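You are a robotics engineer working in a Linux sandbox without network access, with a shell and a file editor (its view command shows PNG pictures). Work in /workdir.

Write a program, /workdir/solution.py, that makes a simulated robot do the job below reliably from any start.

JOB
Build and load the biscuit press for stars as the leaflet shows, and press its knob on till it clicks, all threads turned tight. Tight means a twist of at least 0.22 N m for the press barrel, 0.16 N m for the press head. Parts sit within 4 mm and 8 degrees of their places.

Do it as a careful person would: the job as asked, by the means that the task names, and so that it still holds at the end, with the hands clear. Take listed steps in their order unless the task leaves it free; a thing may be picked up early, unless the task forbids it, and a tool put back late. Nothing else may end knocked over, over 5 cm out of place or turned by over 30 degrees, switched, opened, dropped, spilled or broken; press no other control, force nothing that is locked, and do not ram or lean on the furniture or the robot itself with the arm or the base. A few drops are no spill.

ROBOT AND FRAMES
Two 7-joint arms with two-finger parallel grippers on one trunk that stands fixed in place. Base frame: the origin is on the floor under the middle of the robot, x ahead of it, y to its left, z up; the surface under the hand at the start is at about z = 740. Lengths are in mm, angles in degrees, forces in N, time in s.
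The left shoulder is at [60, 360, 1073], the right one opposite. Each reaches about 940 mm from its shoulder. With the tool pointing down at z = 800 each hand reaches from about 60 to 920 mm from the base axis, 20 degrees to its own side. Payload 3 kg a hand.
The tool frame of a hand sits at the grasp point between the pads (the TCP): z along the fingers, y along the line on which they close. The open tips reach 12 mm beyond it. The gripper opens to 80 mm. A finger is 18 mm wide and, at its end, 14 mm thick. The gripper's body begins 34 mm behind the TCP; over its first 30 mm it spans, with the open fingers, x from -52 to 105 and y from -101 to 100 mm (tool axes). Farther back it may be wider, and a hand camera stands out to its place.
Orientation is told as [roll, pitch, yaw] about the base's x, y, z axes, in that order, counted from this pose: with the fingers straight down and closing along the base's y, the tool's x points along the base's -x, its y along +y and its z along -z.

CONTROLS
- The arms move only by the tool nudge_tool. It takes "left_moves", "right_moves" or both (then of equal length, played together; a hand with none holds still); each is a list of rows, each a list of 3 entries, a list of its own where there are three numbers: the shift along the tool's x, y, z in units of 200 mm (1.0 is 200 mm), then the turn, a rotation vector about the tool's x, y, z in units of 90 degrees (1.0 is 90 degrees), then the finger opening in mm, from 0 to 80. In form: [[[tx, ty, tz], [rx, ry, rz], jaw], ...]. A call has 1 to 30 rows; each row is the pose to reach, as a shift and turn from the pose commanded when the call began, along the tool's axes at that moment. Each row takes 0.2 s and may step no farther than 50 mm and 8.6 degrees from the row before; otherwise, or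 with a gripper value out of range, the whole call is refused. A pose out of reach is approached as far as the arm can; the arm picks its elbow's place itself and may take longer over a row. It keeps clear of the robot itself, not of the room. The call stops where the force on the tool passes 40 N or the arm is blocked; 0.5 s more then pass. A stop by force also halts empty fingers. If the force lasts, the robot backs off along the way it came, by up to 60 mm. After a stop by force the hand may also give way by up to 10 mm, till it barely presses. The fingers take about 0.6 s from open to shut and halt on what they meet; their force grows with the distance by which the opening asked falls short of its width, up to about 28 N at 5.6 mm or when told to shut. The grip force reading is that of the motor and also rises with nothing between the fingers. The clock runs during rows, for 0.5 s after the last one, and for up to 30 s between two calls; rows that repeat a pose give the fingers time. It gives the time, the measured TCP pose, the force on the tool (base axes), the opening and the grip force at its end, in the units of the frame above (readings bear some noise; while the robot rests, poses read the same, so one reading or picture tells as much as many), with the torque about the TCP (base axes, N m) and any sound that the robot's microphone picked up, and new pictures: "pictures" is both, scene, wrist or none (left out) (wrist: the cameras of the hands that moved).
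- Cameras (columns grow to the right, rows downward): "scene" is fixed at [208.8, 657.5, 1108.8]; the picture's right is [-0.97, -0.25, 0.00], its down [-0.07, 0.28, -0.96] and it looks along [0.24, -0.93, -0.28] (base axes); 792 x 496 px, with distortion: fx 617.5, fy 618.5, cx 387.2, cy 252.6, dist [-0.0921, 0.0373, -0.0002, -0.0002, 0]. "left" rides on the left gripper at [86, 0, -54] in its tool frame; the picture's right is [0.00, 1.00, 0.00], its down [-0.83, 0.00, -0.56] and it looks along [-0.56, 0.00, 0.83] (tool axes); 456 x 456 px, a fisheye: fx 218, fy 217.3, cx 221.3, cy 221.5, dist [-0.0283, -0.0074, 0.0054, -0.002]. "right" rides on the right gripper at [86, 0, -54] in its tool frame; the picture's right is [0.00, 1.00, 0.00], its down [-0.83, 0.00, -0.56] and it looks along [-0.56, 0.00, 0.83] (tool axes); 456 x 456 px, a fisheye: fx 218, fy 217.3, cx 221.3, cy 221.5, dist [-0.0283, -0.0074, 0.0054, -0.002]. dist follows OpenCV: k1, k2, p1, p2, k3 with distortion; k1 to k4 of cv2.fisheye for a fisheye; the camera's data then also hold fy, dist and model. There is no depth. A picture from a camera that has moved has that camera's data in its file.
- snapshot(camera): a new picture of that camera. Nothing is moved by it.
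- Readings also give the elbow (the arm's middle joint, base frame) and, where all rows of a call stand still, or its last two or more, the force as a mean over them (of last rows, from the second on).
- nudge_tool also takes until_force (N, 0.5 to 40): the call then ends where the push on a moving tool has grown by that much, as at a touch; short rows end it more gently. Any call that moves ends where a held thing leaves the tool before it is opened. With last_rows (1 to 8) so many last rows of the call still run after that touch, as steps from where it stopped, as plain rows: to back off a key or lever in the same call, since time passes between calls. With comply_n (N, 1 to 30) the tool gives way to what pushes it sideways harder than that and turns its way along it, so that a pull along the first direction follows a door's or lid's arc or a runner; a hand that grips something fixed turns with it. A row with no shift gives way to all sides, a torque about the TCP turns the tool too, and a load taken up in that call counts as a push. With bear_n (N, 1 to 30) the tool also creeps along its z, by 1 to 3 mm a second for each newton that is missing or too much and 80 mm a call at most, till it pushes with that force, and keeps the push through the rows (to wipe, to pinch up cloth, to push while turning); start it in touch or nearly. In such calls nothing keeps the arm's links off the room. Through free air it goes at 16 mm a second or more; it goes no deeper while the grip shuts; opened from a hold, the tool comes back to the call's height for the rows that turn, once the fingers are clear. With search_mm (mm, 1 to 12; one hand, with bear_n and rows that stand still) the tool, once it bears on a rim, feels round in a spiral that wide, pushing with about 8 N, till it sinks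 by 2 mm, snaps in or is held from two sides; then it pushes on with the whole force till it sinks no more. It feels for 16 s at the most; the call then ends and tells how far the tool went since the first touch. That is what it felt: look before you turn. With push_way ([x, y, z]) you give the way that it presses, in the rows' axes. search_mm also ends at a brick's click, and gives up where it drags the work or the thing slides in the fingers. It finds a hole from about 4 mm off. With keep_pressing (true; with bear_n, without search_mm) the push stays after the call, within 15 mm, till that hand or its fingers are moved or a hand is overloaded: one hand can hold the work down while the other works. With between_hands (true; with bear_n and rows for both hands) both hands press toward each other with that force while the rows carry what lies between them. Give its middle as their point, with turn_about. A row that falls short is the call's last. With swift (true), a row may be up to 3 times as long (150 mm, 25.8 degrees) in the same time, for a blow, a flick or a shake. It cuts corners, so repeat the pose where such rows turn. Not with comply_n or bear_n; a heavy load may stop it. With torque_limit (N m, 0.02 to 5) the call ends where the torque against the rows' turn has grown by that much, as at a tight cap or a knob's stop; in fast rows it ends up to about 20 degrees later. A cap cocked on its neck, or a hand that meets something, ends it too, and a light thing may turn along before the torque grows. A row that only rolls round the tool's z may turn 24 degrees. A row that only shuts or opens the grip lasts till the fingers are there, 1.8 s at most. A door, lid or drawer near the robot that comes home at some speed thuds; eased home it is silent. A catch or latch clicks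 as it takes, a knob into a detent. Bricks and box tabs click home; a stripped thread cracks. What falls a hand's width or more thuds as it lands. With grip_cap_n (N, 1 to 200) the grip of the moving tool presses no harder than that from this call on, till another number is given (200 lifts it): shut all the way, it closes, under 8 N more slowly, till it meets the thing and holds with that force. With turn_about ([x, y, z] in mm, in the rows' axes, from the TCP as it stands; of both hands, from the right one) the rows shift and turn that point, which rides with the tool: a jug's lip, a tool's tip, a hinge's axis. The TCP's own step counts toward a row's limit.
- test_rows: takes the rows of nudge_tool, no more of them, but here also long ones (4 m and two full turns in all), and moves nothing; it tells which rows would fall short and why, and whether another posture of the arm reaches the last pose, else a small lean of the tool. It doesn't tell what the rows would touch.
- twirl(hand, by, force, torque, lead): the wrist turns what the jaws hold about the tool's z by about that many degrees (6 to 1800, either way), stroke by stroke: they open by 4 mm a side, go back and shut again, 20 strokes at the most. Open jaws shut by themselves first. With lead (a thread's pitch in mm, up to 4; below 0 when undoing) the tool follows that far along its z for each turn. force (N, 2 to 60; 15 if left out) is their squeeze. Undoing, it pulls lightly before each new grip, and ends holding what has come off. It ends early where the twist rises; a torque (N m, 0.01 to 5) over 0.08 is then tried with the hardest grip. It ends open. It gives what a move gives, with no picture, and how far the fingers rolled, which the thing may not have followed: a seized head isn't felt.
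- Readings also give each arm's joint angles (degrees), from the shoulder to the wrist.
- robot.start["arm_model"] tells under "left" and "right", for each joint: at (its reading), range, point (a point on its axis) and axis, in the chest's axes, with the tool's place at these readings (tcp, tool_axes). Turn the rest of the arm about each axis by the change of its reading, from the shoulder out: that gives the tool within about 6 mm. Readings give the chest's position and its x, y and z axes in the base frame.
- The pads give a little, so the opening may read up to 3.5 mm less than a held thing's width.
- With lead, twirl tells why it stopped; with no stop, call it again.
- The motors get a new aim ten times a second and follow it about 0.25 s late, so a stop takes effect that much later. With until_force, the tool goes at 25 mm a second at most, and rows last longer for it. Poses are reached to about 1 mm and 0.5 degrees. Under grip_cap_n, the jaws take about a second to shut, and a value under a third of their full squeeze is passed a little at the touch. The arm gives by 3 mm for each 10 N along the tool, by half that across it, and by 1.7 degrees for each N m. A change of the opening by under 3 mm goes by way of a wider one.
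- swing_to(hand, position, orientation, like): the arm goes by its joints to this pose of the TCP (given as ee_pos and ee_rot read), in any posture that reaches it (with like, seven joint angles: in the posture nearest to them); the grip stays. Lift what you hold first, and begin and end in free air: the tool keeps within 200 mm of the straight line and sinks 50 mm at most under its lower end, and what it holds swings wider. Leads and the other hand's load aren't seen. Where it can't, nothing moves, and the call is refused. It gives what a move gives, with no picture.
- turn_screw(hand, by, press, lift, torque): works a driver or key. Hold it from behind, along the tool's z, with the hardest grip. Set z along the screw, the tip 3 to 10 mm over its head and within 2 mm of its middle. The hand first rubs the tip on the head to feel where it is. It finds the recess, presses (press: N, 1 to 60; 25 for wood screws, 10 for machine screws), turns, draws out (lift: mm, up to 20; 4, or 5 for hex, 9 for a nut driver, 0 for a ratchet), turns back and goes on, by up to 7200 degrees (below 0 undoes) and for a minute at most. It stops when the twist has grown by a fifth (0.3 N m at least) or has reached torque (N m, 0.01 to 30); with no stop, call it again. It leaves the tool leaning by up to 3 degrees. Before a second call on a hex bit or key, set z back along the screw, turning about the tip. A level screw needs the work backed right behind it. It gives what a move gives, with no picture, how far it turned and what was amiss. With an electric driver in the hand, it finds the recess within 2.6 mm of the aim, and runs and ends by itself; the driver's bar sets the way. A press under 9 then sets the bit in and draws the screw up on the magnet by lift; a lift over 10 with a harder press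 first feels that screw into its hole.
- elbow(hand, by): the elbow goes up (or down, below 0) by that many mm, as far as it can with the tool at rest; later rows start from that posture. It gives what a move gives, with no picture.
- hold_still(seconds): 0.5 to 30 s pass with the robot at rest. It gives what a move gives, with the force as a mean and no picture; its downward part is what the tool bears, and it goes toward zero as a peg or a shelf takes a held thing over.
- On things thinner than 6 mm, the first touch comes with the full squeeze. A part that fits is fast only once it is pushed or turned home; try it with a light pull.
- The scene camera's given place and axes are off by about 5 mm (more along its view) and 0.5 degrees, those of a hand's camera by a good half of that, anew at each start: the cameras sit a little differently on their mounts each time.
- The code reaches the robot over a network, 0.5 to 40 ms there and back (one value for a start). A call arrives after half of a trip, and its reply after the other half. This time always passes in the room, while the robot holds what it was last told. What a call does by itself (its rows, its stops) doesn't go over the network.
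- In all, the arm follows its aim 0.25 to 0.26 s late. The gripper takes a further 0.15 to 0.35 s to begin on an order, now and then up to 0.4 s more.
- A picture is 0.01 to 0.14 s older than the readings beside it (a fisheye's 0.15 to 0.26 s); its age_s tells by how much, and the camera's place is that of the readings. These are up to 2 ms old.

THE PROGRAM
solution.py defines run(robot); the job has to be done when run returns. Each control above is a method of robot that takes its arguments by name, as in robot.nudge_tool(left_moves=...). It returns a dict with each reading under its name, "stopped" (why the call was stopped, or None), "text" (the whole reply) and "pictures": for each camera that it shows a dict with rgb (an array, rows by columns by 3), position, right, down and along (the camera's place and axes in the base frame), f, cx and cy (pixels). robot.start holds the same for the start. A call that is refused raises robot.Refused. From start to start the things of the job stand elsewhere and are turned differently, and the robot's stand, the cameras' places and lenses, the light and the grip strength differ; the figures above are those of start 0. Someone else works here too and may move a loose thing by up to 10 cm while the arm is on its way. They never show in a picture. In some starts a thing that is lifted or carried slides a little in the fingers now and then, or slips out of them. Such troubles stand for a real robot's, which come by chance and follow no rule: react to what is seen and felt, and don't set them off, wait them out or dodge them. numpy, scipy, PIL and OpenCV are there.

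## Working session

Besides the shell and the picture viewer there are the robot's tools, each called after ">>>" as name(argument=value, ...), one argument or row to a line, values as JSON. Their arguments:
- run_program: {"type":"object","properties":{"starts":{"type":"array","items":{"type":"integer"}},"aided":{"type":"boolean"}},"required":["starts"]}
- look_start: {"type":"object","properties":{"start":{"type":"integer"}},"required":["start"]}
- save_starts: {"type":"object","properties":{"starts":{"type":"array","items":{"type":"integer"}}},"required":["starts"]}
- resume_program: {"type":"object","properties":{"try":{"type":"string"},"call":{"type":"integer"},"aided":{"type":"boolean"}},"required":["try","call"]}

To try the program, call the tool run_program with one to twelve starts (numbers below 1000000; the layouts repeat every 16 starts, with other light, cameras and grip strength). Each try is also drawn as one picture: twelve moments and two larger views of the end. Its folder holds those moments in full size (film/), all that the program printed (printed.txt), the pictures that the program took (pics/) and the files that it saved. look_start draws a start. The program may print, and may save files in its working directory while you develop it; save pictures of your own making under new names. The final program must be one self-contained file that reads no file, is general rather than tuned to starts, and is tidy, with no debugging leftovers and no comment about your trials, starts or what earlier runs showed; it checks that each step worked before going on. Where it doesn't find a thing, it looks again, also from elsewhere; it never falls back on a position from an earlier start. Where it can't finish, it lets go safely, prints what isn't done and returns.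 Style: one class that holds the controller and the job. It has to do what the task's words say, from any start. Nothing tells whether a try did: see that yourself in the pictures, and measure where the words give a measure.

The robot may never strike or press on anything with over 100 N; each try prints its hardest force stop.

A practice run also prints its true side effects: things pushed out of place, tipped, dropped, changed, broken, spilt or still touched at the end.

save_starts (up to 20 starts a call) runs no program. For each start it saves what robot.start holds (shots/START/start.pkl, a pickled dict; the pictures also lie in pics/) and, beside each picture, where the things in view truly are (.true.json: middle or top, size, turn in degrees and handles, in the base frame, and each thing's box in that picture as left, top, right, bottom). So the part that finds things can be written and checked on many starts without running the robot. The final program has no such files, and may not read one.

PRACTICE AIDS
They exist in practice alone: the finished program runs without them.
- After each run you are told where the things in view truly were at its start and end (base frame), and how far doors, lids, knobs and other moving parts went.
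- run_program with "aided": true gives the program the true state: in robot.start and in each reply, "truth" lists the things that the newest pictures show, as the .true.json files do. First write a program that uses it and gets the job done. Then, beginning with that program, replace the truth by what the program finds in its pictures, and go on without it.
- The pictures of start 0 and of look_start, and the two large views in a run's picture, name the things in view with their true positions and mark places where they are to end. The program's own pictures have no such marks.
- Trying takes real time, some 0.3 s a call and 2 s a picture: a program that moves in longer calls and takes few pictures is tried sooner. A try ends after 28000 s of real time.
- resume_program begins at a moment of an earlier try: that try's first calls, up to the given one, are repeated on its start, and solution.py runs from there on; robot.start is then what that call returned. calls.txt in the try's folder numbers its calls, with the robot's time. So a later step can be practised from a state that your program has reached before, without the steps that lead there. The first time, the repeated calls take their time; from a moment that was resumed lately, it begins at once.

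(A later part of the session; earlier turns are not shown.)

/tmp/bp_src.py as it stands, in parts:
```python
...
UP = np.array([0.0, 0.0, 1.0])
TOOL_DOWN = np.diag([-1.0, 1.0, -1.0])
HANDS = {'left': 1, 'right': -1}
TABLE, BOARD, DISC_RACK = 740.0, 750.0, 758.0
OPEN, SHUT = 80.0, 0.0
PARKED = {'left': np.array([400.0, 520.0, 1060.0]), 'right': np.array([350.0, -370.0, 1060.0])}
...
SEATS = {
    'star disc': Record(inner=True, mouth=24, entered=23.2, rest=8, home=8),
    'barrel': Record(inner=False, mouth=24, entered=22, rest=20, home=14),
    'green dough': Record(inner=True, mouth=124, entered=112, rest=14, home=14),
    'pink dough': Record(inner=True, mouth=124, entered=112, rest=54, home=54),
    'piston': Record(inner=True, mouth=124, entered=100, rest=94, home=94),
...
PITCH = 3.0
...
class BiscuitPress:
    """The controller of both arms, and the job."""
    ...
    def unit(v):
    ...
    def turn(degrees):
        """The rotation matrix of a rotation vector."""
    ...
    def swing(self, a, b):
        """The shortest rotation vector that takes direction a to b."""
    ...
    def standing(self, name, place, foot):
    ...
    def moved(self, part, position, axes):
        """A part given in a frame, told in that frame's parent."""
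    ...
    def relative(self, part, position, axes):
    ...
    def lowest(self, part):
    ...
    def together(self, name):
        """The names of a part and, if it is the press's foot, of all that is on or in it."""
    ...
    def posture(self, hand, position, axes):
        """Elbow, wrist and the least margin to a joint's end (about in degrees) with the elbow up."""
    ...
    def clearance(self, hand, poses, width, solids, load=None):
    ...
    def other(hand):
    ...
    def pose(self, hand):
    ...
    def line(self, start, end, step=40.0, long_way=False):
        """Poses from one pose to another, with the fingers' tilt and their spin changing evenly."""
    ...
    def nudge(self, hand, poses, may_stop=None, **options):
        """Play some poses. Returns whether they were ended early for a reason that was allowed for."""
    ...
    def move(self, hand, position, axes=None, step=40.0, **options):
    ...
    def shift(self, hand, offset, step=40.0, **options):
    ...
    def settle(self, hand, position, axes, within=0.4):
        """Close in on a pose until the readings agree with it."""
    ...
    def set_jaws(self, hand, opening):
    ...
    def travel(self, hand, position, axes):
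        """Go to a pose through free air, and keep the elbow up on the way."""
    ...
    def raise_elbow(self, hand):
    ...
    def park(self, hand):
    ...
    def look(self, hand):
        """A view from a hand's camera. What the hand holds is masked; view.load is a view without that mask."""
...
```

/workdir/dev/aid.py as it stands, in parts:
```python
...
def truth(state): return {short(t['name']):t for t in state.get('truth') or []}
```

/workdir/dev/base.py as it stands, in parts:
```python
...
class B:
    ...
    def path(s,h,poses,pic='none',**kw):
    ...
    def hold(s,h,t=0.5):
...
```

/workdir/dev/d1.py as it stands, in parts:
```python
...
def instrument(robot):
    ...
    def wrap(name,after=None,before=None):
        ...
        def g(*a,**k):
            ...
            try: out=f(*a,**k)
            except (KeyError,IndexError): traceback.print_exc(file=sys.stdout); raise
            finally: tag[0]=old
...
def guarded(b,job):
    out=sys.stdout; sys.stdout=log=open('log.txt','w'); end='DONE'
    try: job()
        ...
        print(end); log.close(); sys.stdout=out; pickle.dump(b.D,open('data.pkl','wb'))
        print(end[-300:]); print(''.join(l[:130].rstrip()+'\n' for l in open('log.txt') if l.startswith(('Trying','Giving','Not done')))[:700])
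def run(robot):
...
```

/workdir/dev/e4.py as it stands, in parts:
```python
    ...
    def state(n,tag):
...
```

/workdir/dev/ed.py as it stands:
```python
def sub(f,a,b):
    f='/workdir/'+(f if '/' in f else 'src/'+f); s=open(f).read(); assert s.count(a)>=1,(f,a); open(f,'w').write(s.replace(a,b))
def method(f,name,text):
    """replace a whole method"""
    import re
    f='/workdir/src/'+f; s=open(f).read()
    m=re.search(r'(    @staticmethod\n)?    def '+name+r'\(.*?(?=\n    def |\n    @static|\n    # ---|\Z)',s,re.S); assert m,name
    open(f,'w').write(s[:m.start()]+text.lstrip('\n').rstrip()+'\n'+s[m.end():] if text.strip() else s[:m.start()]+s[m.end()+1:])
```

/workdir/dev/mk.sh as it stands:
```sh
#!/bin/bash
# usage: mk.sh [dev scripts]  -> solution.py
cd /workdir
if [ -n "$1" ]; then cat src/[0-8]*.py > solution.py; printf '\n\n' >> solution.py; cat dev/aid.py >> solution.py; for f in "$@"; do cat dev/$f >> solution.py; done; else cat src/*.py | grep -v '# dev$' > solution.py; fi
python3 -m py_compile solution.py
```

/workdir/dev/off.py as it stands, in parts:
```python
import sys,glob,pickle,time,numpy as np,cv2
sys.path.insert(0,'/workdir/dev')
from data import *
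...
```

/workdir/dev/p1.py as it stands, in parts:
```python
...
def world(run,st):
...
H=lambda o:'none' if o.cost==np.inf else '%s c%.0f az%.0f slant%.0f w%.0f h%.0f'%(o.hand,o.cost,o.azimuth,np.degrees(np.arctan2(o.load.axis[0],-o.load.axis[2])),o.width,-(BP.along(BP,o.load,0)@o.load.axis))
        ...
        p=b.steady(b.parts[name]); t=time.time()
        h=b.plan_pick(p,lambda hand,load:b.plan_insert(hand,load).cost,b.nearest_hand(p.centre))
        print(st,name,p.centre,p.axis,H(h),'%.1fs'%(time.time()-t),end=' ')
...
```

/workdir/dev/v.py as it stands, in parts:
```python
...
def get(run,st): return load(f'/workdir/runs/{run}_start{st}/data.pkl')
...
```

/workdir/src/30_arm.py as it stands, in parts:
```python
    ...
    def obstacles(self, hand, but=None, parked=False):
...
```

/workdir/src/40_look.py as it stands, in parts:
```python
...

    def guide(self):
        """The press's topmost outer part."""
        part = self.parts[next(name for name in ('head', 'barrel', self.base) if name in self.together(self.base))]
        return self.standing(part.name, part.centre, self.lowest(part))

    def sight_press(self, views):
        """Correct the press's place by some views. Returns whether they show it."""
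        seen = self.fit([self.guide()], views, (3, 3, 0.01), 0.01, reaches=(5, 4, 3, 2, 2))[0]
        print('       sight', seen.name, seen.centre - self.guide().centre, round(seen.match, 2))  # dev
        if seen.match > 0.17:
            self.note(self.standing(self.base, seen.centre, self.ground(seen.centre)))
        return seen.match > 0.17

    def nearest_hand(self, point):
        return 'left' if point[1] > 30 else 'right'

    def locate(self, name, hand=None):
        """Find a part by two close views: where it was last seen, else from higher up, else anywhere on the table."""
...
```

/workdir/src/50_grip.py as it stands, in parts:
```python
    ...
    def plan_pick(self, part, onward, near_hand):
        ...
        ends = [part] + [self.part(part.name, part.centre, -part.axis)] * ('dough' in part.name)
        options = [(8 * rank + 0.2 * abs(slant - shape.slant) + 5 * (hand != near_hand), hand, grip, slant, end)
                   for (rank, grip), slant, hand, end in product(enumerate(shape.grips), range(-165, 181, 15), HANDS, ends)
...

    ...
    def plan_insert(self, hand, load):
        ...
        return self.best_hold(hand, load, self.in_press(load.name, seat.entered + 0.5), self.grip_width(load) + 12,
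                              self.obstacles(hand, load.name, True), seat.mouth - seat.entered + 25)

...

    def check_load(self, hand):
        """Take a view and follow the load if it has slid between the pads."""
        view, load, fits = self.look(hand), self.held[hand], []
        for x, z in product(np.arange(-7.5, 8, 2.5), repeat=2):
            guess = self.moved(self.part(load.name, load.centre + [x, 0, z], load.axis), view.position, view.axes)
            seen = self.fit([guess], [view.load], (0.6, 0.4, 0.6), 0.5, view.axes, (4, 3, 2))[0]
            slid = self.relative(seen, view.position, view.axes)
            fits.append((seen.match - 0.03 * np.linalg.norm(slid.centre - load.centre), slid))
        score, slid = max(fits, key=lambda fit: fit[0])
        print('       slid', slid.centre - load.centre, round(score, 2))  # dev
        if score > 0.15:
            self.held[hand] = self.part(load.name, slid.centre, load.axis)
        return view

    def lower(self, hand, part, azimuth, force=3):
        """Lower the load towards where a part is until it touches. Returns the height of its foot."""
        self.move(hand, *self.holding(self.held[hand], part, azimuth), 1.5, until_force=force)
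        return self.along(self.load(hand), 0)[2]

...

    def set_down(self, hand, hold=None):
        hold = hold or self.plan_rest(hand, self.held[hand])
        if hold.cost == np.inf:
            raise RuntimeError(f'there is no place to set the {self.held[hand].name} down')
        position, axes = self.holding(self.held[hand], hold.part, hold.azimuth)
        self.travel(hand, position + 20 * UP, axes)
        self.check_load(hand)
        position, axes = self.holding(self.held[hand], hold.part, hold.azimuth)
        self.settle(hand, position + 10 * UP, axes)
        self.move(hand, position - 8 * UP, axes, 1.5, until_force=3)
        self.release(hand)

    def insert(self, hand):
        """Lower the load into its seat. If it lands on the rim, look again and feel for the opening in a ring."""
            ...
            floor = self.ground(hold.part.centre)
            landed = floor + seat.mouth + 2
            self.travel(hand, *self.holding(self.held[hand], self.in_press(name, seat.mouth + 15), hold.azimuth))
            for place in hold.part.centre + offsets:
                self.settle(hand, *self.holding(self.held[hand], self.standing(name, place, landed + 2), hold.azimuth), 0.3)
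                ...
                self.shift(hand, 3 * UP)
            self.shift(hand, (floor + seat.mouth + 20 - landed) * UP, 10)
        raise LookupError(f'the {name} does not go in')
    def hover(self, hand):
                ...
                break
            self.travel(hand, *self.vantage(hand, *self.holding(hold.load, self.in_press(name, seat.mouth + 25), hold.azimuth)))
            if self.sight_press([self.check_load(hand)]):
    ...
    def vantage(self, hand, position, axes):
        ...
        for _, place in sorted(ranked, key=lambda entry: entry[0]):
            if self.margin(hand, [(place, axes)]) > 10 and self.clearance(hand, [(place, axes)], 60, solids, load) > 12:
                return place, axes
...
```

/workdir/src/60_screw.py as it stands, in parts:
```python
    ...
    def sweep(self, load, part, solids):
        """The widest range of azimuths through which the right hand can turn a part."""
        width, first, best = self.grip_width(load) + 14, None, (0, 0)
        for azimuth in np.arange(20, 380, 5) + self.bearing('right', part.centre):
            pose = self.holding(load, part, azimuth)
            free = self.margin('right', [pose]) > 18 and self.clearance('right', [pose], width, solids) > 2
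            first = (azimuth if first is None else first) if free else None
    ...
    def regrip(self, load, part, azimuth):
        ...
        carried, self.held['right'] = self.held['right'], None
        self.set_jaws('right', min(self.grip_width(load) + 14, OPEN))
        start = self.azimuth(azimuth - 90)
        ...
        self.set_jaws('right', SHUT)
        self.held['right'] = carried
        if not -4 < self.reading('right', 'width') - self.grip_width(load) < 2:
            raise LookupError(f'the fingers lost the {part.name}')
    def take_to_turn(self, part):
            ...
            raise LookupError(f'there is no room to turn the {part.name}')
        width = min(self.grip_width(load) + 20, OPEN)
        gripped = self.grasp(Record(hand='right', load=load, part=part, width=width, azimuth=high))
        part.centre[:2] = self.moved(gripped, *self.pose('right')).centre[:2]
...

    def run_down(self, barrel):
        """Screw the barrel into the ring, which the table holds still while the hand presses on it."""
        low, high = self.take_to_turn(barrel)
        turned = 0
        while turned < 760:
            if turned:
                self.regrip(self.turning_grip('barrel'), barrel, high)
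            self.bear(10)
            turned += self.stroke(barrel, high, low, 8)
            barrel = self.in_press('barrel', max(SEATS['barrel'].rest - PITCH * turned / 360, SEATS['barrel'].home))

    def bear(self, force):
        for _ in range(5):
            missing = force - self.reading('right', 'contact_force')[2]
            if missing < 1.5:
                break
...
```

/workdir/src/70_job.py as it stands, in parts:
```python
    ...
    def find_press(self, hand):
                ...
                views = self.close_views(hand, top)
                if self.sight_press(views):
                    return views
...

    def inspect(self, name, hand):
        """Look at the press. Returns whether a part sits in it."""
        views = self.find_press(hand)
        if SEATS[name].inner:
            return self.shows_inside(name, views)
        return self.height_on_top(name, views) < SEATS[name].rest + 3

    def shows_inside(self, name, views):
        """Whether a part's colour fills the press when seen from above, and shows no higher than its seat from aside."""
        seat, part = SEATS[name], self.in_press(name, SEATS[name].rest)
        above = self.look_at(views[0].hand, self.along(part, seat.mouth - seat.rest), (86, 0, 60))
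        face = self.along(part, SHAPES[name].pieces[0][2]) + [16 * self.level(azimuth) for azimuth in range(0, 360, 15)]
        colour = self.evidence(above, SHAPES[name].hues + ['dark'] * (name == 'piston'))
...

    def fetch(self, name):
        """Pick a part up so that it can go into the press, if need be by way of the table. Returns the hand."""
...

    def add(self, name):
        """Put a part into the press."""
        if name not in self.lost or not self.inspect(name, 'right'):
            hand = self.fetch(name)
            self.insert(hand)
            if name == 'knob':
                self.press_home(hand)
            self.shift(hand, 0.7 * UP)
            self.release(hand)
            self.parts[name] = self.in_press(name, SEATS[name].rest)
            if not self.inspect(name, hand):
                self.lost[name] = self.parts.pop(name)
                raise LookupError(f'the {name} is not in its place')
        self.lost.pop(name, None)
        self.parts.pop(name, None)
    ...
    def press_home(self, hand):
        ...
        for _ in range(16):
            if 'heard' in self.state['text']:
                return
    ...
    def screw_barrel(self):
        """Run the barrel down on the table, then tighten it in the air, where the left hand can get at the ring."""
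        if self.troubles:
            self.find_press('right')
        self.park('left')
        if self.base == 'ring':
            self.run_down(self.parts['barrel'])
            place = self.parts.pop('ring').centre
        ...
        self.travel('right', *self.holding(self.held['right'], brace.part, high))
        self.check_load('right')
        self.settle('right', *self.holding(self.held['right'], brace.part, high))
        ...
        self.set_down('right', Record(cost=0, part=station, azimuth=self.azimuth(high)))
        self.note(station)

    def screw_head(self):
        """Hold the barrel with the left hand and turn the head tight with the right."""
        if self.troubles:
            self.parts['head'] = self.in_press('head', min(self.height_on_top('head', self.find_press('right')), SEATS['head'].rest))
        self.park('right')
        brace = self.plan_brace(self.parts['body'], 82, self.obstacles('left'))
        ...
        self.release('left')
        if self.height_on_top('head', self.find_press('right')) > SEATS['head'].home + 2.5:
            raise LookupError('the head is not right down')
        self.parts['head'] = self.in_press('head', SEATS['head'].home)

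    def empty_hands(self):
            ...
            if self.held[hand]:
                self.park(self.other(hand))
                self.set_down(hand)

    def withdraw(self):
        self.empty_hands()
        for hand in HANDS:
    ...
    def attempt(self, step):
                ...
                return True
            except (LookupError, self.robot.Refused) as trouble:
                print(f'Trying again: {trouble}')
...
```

```bash
cd /workdir/dev; cat > /tmp/e.py <<'EOF'
import sys; sys.path.insert(0,'/workdir/dev')
from ed import *
method('50_grip.py','check_load','''
    def check_load(self, hand):
        """Take a view and follow the load if it has slid between the pads: a little any way, or far downwards."""
        view, load, fits = self.look(hand), self.held[hand], []
        down = self.unit(-view.axes[2] * [1, 0, 1])
        slides = [*product(np.arange(-7.5, 8, 2.5), repeat=2), *product((-2.5, 0, 2.5), np.arange(10, 23, 2.5))]
        for aside, sunk in slides:
            guess = self.part(load.name, load.centre + np.cross([0, aside, 0], down) + sunk * down, load.axis)
            seen = self.fit([self.moved(guess, view.position, view.axes)], [view.load], (0.6, 0.4, 0.6), 0.5,
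                            view.axes, (4, 3, 2))[0]
            slid = self.relative(seen, view.position, view.axes)
            fits.append((seen.match - 0.03 * min(np.linalg.norm(slid.centre - load.centre), 4), slid))
        score, slid = max(fits, key=lambda fit: fit[0])
        print('       slid', slid.centre - load.centre, round(score, 2))  # dev
        if score > 0.15:
            self.held[hand] = self.part(load.name, slid.centre, load.axis)
        return view
''')
sub('50_grip.py','''        self.travel(hand, position + 20 * UP, axes)
        self.check_load(hand)
        position, axes = self.holding(self.held[hand], hold.part, hold.azimuth)
        self.settle(hand, position + 10 * UP, axes)
        self.move(hand, position - 8 * UP, axes, 1.5, until_force=3)
''','''        self.travel(hand, position + 35 * UP, axes)
        self.check_load(hand)
        position, axes = self.holding(self.held[hand], hold.part, hold.azimuth)
        self.settle(hand, position + 25 * UP, axes, 1)
        self.move(hand, position - 8 * UP, axes, 1.75, until_force=3)
''')
sub('50_grip.py','''            landed = floor + seat.mouth + 2
            self.travel(hand, *self.holding(self.held[hand], self.in_press(name, seat.mouth + 15), hold.azimuth))
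''','''            self.travel(hand, *self.holding(self.held[hand], self.in_press(name, seat.mouth + 28), hold.azimuth))
            if self.lower(hand, self.in_press(name, seat.mouth + 5), hold.azimuth) > floor + seat.mouth + 10:
                raise LookupError(f'the {name} hangs lower than it seems to')
            landed = floor + seat.mouth + 2
''')
sub('50_grip.py',"self.shift(hand, (floor + seat.mouth + 20 - landed) * UP, 10)","self.shift(hand, (floor + seat.mouth + 25 - landed) * UP, 10)")
sub('50_grip.py',"solids, load) > 12:","solids, load) > 20:")
sub('50_grip.py',"self.in_press(name, seat.mouth + 25), hold.azimuth)))","self.in_press(name, seat.mouth + 28), hold.azimuth)))")
sub('50_grip.py',"seat.mouth - seat.entered + 25)","seat.mouth - seat.entered + 28)")
# screwing
sub('60_screw.py',"        width, first, best = self.grip_width(load) + 14, None, (0, 0)\n","        first, best = None, (0, 0)\n")
sub('60_screw.py',"self.clearance('right', [pose], width, solids) > 2","self.clearance('right', [pose], OPEN, solids) > 2")
sub('60_screw.py',"self.set_jaws('right', min(self.grip_width(load) + 14, OPEN))","self.set_jaws('right', OPEN)")
sub('60_screw.py',"        self.held['right'] = carried\n","        self.held['right'] = carried and load\n")
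sub('60_screw.py',"        width = min(self.grip_width(load) + 20, OPEN)\n","")
sub('60_screw.py',"width=width, azimuth=high","width=OPEN, azimuth=high")
method('60_screw.py','run_down','''
    def run_down(self, barrel):
        """Screw the barrel into the ring, which the table holds still while the hand presses on it."""
        low, high = self.take_to_turn(barrel)
        turned, home = 0, self.in_press('barrel', SEATS['barrel'].home).centre[2]
        while turned < 760:
            if turned:
                self.regrip(self.turning_grip('barrel'), barrel, high)
            self.bear(10)
            start = self.pose('right')[0]
            angle = self.stroke(barrel, high, low, 8)
            self.shift('right', (start - self.pose('right')[0]) * [1, 1, 0])
            turned += max(angle, 20)
            barrel.centre[2] = max(barrel.centre[2] - PITCH * angle / 360, home)
''')
method('40_look.py','guide','''
    def guide(self):
        """The part by which the press is seen best."""
        part = self.parts['head' if 'head' in self.together(self.base) else self.base]
        return self.standing(part.name, part.centre, self.lowest(part))
''')
method('40_look.py','sight_press','''
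    def sight_press(self, views):
        """Correct the press's place by some views; a flat view tells little of its range. Returns whether they show it."""
        guide = self.guide()
        seen = self.fit([guide], views, (3, 3, 0.01), 0.01, reaches=(5, 4, 3, 2, 2))[0]
        print('       sight', seen.name, seen.centre - guide.centre, round(seen.match, 2))  # dev
        if seen.match > 0.17:
            ray = self.unit(seen.centre - views[0].eye)
            place = seen.centre - max(1 - 3 * ray[2] ** 2, 0) * ((seen.centre - guide.centre) @ ray) * ray
            self.note(self.standing(self.base, place, self.ground(place)))
        return seen.match > 0.17
''')
sub('70_job.py','''        if self.troubles:
            self.find_press('right')
        self.park('left')
''','''        if self.troubles:
            self.measure('barrel')
        self.park('left')
''')
sub('70_job.py','''            self.parts['head'] = self.in_press('head', min(self.height_on_top('head', self.find_press('right')), SEATS['head'].rest))
''','''            self.measure('head')
''')
sub('70_job.py','''        if self.height_on_top('head', self.find_press('right')) > SEATS['head'].home + 2.5:
            raise LookupError('the head is not right down')
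        self.parts['head'] = self.in_press('head', SEATS['head'].home)
''','''        if self.measure('head') > SEATS['head'].home + 2.5:
            raise LookupError('the head is not right down')
''')
sub('70_job.py','''    def fetch(self, name):''','''    def measure(self, name):
        """Look at the press and note how far a threaded part has gone down. Returns the height of its foot."""
        height = self.height_on_top(name, self.find_press('right'))
        if name in self.parts:
            self.parts[name] = self.in_press(name, np.clip(height, SEATS[name].home, SEATS[name].rest))
        return height

    def fetch(self, name):''')
sub('70_job.py','''                self.park(self.other(hand))
                self.set_down(hand)
''','''                self.park(self.other(hand))
                if self.awkward[hand]:
                    self.park(hand)
                self.set_down(hand)
''')
sub('50_grip.py',"8 * rank + 0.2 * abs(slant - shape.slant) + 5 * (hand != near_hand), hand, grip, slant, end)","8 * rank + 0.2 * abs(slant - shape.slant) + max(-45 - slant, 0) + 5 * (hand != near_hand),\n                    hand, grip, slant, end)")
EOF
python3 /tmp/e.py; cd ..; cat > dev/r1.py <<'EOF'


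def run(robot):
    b=BiscuitPress(robot); b.jaws['right']=SHUT; h='right'
    def show(tag):
        s=b.state; e,w,m=b.posture(h,*b.pose(h))
        print(tag,np.array(s['right_ee_pos']).round(),round(s['right_ee_rot'][1]),np.round(s['right_joint angles']),np.round(s['right_elbow']-e),'m%.0f'%(m),str(s['stopped'])[:20])
    goal=np.array([345,-30,1050.]),Rotation.from_euler('xyz',[0,-75,80],degrees=True).as_matrix()@TOOL_DOWN
    b.move(h,b.pose(h)[0]*[1,1,0]+1050*UP); b.raise_elbow(h); show('up')
    poses=b.line(b.pose(h),goal)
    for k in range(0,len(poses),4):
        batch=poses[k:k+4]
        b.nudge(h,b.line(b.pose(h),batch[0])+batch[1:],may_stop='blocked'); show('go')
    b.raise_elbow(h); show('  el')
    b.shift(h,[0,0,-170],may_stop='blocked'); show('down'); b.raise_elbow(h); show('  el')
    b.shift(h,[70,35,-5]); show('over'); b.shift(h,[0,0,-15],1.5); show('down'); b.shift(h,[0,0,150]); show('up')
    b.move(h,PARKED[h],TOOL_DOWN); show('park')
EOF
dev/mk.sh r1.py
```

```text
(no output)
```

>>> resume_program(
  try="028_start9",
  call=103,
)

```text
start 9: the program ran to its end; ended at 219 s after 10 calls; force stops 0; side effects: press barrel is still touched; picture: runs/032_start9/film.png
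truly, at the start (base frame, mm): nose ring middle [416.0, 9.0, 752.0], turned -3.0 degrees; star disc middle [440.0, 213.0, 761.0], turned 90.0 degrees; chilled green dough middle [355.0, 239.0, 760.0], turned 174.0 degrees; chilled pink dough middle [670.0, 94.0, 760.0], turned 7.0 degrees; press piston middle [578.0, 110.0, 788.0], turned -70.0 degrees; press barrel middle [544.0, -56.0, 765.0], turned 180.0 degrees; press head middle [597.0, -48.0, 753.0], turned 170.0 degrees; press knob middle [459.0, 113.0, 755.0], turned -1.0 degrees; parts board middle [524.0, -236.0, 745.0], turned -88.0 degrees; press leaflet middle [830.0, -44.0, 873.0], turned -91.0 degrees; cross disc middle [530.0, 213.0, 761.0], turned 90.0 degrees; disc board middle [530.0, 255.0, 749.0], turned -90.0 degrees; bar disc middle [620.0, 213.0, 761.0], turned 90.0 degrees
truly, at the end (base frame, mm): nose ring middle [416.0, 8.0, 752.0], turned -4.0 degrees; star disc middle [416.0, 8.0, 751.0], turned 99.0 degrees; chilled green dough middle [355.0, 239.0, 760.0], turned 174.0 degrees; chilled pink dough middle [670.0, 94.0, 760.0], turned 7.0 degrees; press piston middle [578.0, 110.0, 788.0], turned -70.0 degrees; press barrel middle [303.0, -372.0, 1041.0], turned 175.0 degrees; press head middle [598.0, -48.0, 753.0], turned 170.0 degrees; press knob middle [459.0, 113.0, 755.0], turned -1.0 degrees; parts board middle [524.0, -236.0, 745.0], turned -88.0 degrees; disc board middle [530.0, 255.0, 749.0], turned -90.0 degrees; cross disc middle [530.0, 213.0, 761.0], turned 90.0 degrees
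up [ 545.  -12. 1050.] 16 [ 15.  13.  28. 107. -26.  68. -34.] [ 17. -24.  -3.] m104 None
go [ 484.  -18. 1051.] -13 [ 11.  -7.  27. 134.  10.  37. -54.] [-11.  14.  -3.] m57 None
go [ 422.  -22. 1050.] -40 [ 28. -17.  15. 149.  67.  25. -96.] [-16.  20.  -2.] m26 None
go [ 360.  -29. 1050.] -68 [  32.  -25.    8.  160.  113.   42. -134.] [-14.  16.  -2.] m52 None
go [ 345.  -31. 1051.] -75 [  32.  -27.    6.  164.  119.   49. -140.] [-9. 12. -1.] m43 None
  el [ 345.  -31. 1051.] -75 [  32.  -27.    6.  164.  119.   49. -140.] [-9. 12. -1.] m43 None
down [345. -31. 880.] -75 [  28.    8.    5.  160.  130.   67. -171.] [ 3. -0. -4.] m34 None
  el [345. -31. 880.] -75 [  28.    8.    5.  160.  130.   67. -171.] [ 3. -0. -4.] m34 None
over [415.   5. 875.] -75 [  28.   16.    4.  146.  127.   63. -167.] [ 4. -7. -3.] m37 None
down [415.   4. 859.] -75 [  28.   19.    4.  146.  127.   64. -168.] [  6. -10.  -2.] m36 None
up [ 414.    6. 1010.] -75 [  29.   -7.    6.  150.  120.   53. -148.] [-2.  1. -1.] m44 None
park [ 349. -372. 1059.] 0 [-19. -51.  16. 162.  13.  68. -14.] [  9.  77. -10.] m48 None
```

```bash
cd /workdir/dev; cat > /tmp/e.py <<'EOF'
import sys; sys.path.insert(0,'/workdir/dev')
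from ed import *
method('30_arm.py','route','''
    def route(self, hand, goal):
        """Poses that lead to a goal by the lowest way that is clear of everything and easy on the wrist."""
        start, solids, load = self.pose(hand), self.obstacles(hand), self.held[hand]
        width = max(self.reading(hand, 'width'), self.jaws[hand])
        enough_gap = 30 if load else 20
        enough_margin = 30 if self.angle(start[1][:, 2], goal[1][:, 2]) > 40 else 5
        ways = []
        for height in np.arange(min(start[0][2], goal[0][2]), 1110, 25):
            rise, fall = ((np.maximum(position, [-np.inf, -np.inf, height]), axes) for position, axes in (start, goal))
            via = (rise[0] + fall[0]) / 2, self.turn(self.swing(start[1][:, 2], -UP)) @ start[1]
            across = [first + self.line(then, fall, long_way=long_way)
                      for first, then in (([], rise), (self.line(rise, via), via)) for long_way in (False, True)]
            across = max(across, key=lambda poses: min(self.margin(hand, poses), 30) - 0.2 * len(poses))
            lack = max(enough_margin - self.margin(hand, across), 0)
            lack += 3 * max(enough_gap - self.clearance(hand, across[:-1] or across, width, solids, load), 0)
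            ways.append((lack, self.line(start, rise, 30) + across + self.line(fall, goal, 30)))
            if not lack:
                break
        poses = min(ways, key=lambda way: way[0])[1]
        ends = self.clearance(hand, [start, goal], width, solids, load)
        if self.clearance(hand, poses, width, solids, load) < min(ends - 2, 2):
            self.awkward[hand].append(goal)
            raise LookupError(f'the {hand} arm has no clear way')
        return poses
''')
EOF
python3 /tmp/e.py; cd ../runs; grep -h -A1 "heard" 028_start1/log.txt | cut -c1-200; grep -h heard 028_*/log.txt | cut -c10- | awk '{$1="";print}' | sort | uniq -c; grep -h "inside" 028_*/log.txt | tr -s ' ' | tr '\n' ';'; cd ../dev; python3 v.py 028 2 | tr ' ' '\n' | sed -n '19,45p' | tr '\n' ' '
```

```text
   !! 486 heard: snap
['stopped', 'text', 'time', 'chest position', 'chest axes', 'heard', 'stopped in row 13 (right hand)', 'truth', 'pictures']
 486   875   lower foot 178.9 aim err [-0.7  0.8] F[-0.4  0.2 -2.2] M[-3.  7.  2.]
      1  'text', 'time', 'chest position', 'chest axes', 'heard', 'hardest press of base, trunk or arm so far', 'stops so far', 'stopped in row 14 (right hand)', 'truth', 'pictures']
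      1  'text', 'time', 'chest position', 'chest axes', 'heard', 'stopped in row 12 (right hand)', 'truth', 'pictures']
      1  'text', 'time', 'chest position', 'chest axes', 'heard', 'stopped in row 13 (right hand)', 'truth', 'pictures']
      2  'text', 'time', 'chest position', 'chest axes', 'heard', 'stopped in row 14 (right hand)', 'truth', 'pictures']
      1  'text', 'time', 'chest position', 'chest axes', 'heard', 'stops so far', 'truth', 'pictures']
      6  snap
      1  thud
 inside 1.00 4; inside 1.00 2; inside 0.98 2; inside 0.92 32; inside 0.00 10; inside 1.00 2; inside 0.29 0; inside 1.00 0; inside 0.98 2; inside 0.89 32; inside 1.00 6; inside 0.68 2; inside 0.98 0; inside 0.86 30; inside 1.00 2; inside 1.00 0; inside 0.98 0; inside 0.91 30; inside 1.00 6; inside 1.00 4; inside 1.00 2; inside 0.98 0; inside 0.92 30; inside 1.00 4; inside 1.00 0; inside 0.98 2; inside 0.90 32; inside 1.00 4;60:locateL 62:locateL 68:graspR 78:inspectR 80:inspectR 82:inspectR 84:locateR 86:locateR 88:locateR 90:locateR 92:graspR 103:check_loadR 115:inspectR 117:inspectR 119:inspectR 121:locateR 123:locateR 128:graspR 140:check_loadR 150:locateR 152:locateR 157:graspL 175:inspectR 177:inspectR 179:locateR 181:locateR 183:locateR 
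```

```bash
cd /workdir/dev; python3 v.py 028 2 383 90:star_disc:114 62:star_disc:114
```

```text
(no output)
```

View /tmp/o.png

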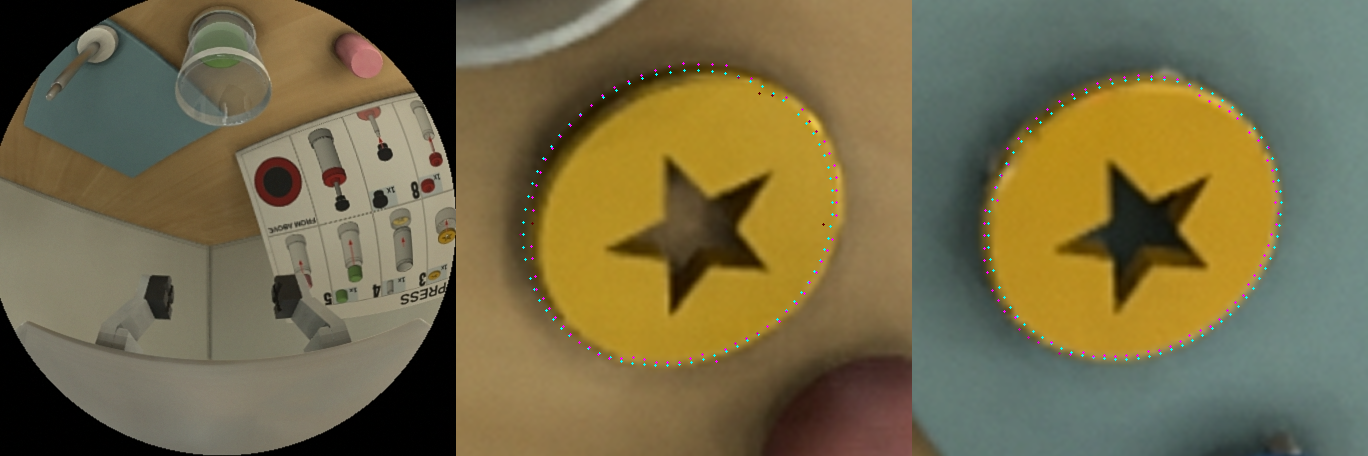

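```bash
cd /workdir/dev; cat > /tmp/e.py <<'EOF'
import sys; sys.path.insert(0,'/workdir/dev')
from ed import *
method('40_look.py','nearest_hand','''
    def nearest_hand(self, point, at_work='right'):
        return at_work if point[1] * HANDS[at_work] > -50 else self.other(at_work)
''')
method('70_job.py','inspect','''
    def inspect(self, name, hand):
        """Look at the press. Returns whether a part sits in it; if not, the part counts as lost."""
        self.parts[name] = self.in_press(name, SEATS[name].rest)
        self.lost[name] = self.parts[name]
        views = self.find_press(self.nearest_hand(self.parts[name].centre, hand))
        if self.shows_inside(name, views) if SEATS[name].inner else self.height_on_top(name, views) < SEATS[name].rest + 3:
            del self.lost[name]
        if name in self.lost or name.endswith(('disc', 'dough')):
            del self.parts[name]
        return name not in self.lost
''')
method('70_job.py','add','''
    def add(self, name):
        """Put a part into the press, unless it has dropped right in."""
        if name in self.lost and self.on_axis(self.lost[name], 40) and self.inspect(name, 'right'):
            return
        hand = self.fetch(name)
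        self.insert(hand)
        if name == 'knob':
            self.press_home(hand)
        self.shift(hand, 0.7 * UP)
        self.release(hand)
        if not self.inspect(name, hand):
            raise LookupError(f'the {name} is not in its place')
''')
method('22_find.py','together','''
    def on_axis(self, part, within=20):
        """Whether a part is on, in or over the press."""
        return np.linalg.norm((part.centre - self.parts[self.base].centre)[:2]) < within

    def together(self, name):
        """The names of a part and, if it is the press's foot, of all that is on or in it."""
        if name != self.base or name not in self.parts:
            return [name]
        return [part.name for part in self.parts.values() if self.on_axis(part)]
''')
sub('70_job.py',"if 'heard' in self.state['text']:","if any(sound in str(self.state.get('heard')) for sound in ('snap', 'click')):")
sub('70_job.py',"except (LookupError, self.robot.Refused) as trouble:","except (LookupError, ValueError, self.robot.Refused) as trouble:")
sub('70_job.py',"""        self.note(station)
""","""        self.note(station)
        if SEATS['barrel'].home + 3.5 < self.measure('barrel') < np.inf:
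            raise LookupError('the barrel is not right down')
""")
method('50_grip.py','set_down','''
    def set_down(self, hand, hold=None):
        """Set the load down on a free place; failing that, right below."""
        hold = hold or self.plan_rest(hand, self.held[hand])
        if hold.cost < np.inf:
            position, axes = self.holding(self.held[hand], hold.part, hold.azimuth)
            self.travel(hand, position + 35 * UP, axes)
            self.check_load(hand)
            position, axes = self.holding(self.held[hand], hold.part, hold.azimuth)
            self.settle(hand, position + 25 * UP, axes, 1)
        self.shift(hand, (TABLE - 8 - self.lowest(self.load(hand))) * UP, 1.75, until_force=3)
        self.release(hand)
''')
EOF
python3 /tmp/e.py; cat > d2.py <<'EOF'


def run(robot):
    b=instrument(robot); T=truth(robot.start)
    if 'ring' in T and np.hypot(T['ring']['centre'][0]-700,T['ring']['centre'][1]-30)<5:
        way=b.barrel_way
        b.barrel_way=lambda p: way(p)*(1 if 'barrel' in b.lost or 'barrel' in b.parts else -1)
        sh=b.screw_head
        def once():
            if b.troubles: raise RuntimeError('dev: one try only')
            sh()
        b.screw_head=once
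        print('flipped')
    guarded(b,b.work)
EOF
sed -i "/if 'heard' in r\['text'\] and not s.keys/d; s/except (KeyError,IndexError): traceback/except (KeyError,IndexError,ValueError): traceback/; s/log=open('log.txt','w')/log=open('log.txt','w',buffering=1)/; s/\[:130\].rstrip/[:90].rstrip/; s/\[:700\]/[:400]/" d1.py; cd ..; dev/mk.sh d1.py d2.py; grep -c ring shots/4/pics/*scene*.true.json; cd dev; python3 - <<'EOF'
from p1 import *
b,S=world('028',9)
p=b.steady(b.parts['barrel']); t=time.time()
h=b.plan_pick(p,lambda hand,load:b.plan_insert(hand,load).cost,b.nearest_hand(p.centre)); print(H(h),time.time()-t, H(b.plan_insert(h.hand,h.load)))
t=time.time(); r=b.route('right',b.holding(h.load,p,h.azimuth)); print(len(r),time.time()-t)
EOF
```

```text
1
left c109 az80 slant90 w72 h97 13.22765040397644 left c2 az80 slant90 w62 h97
37 1.026979684829712
```

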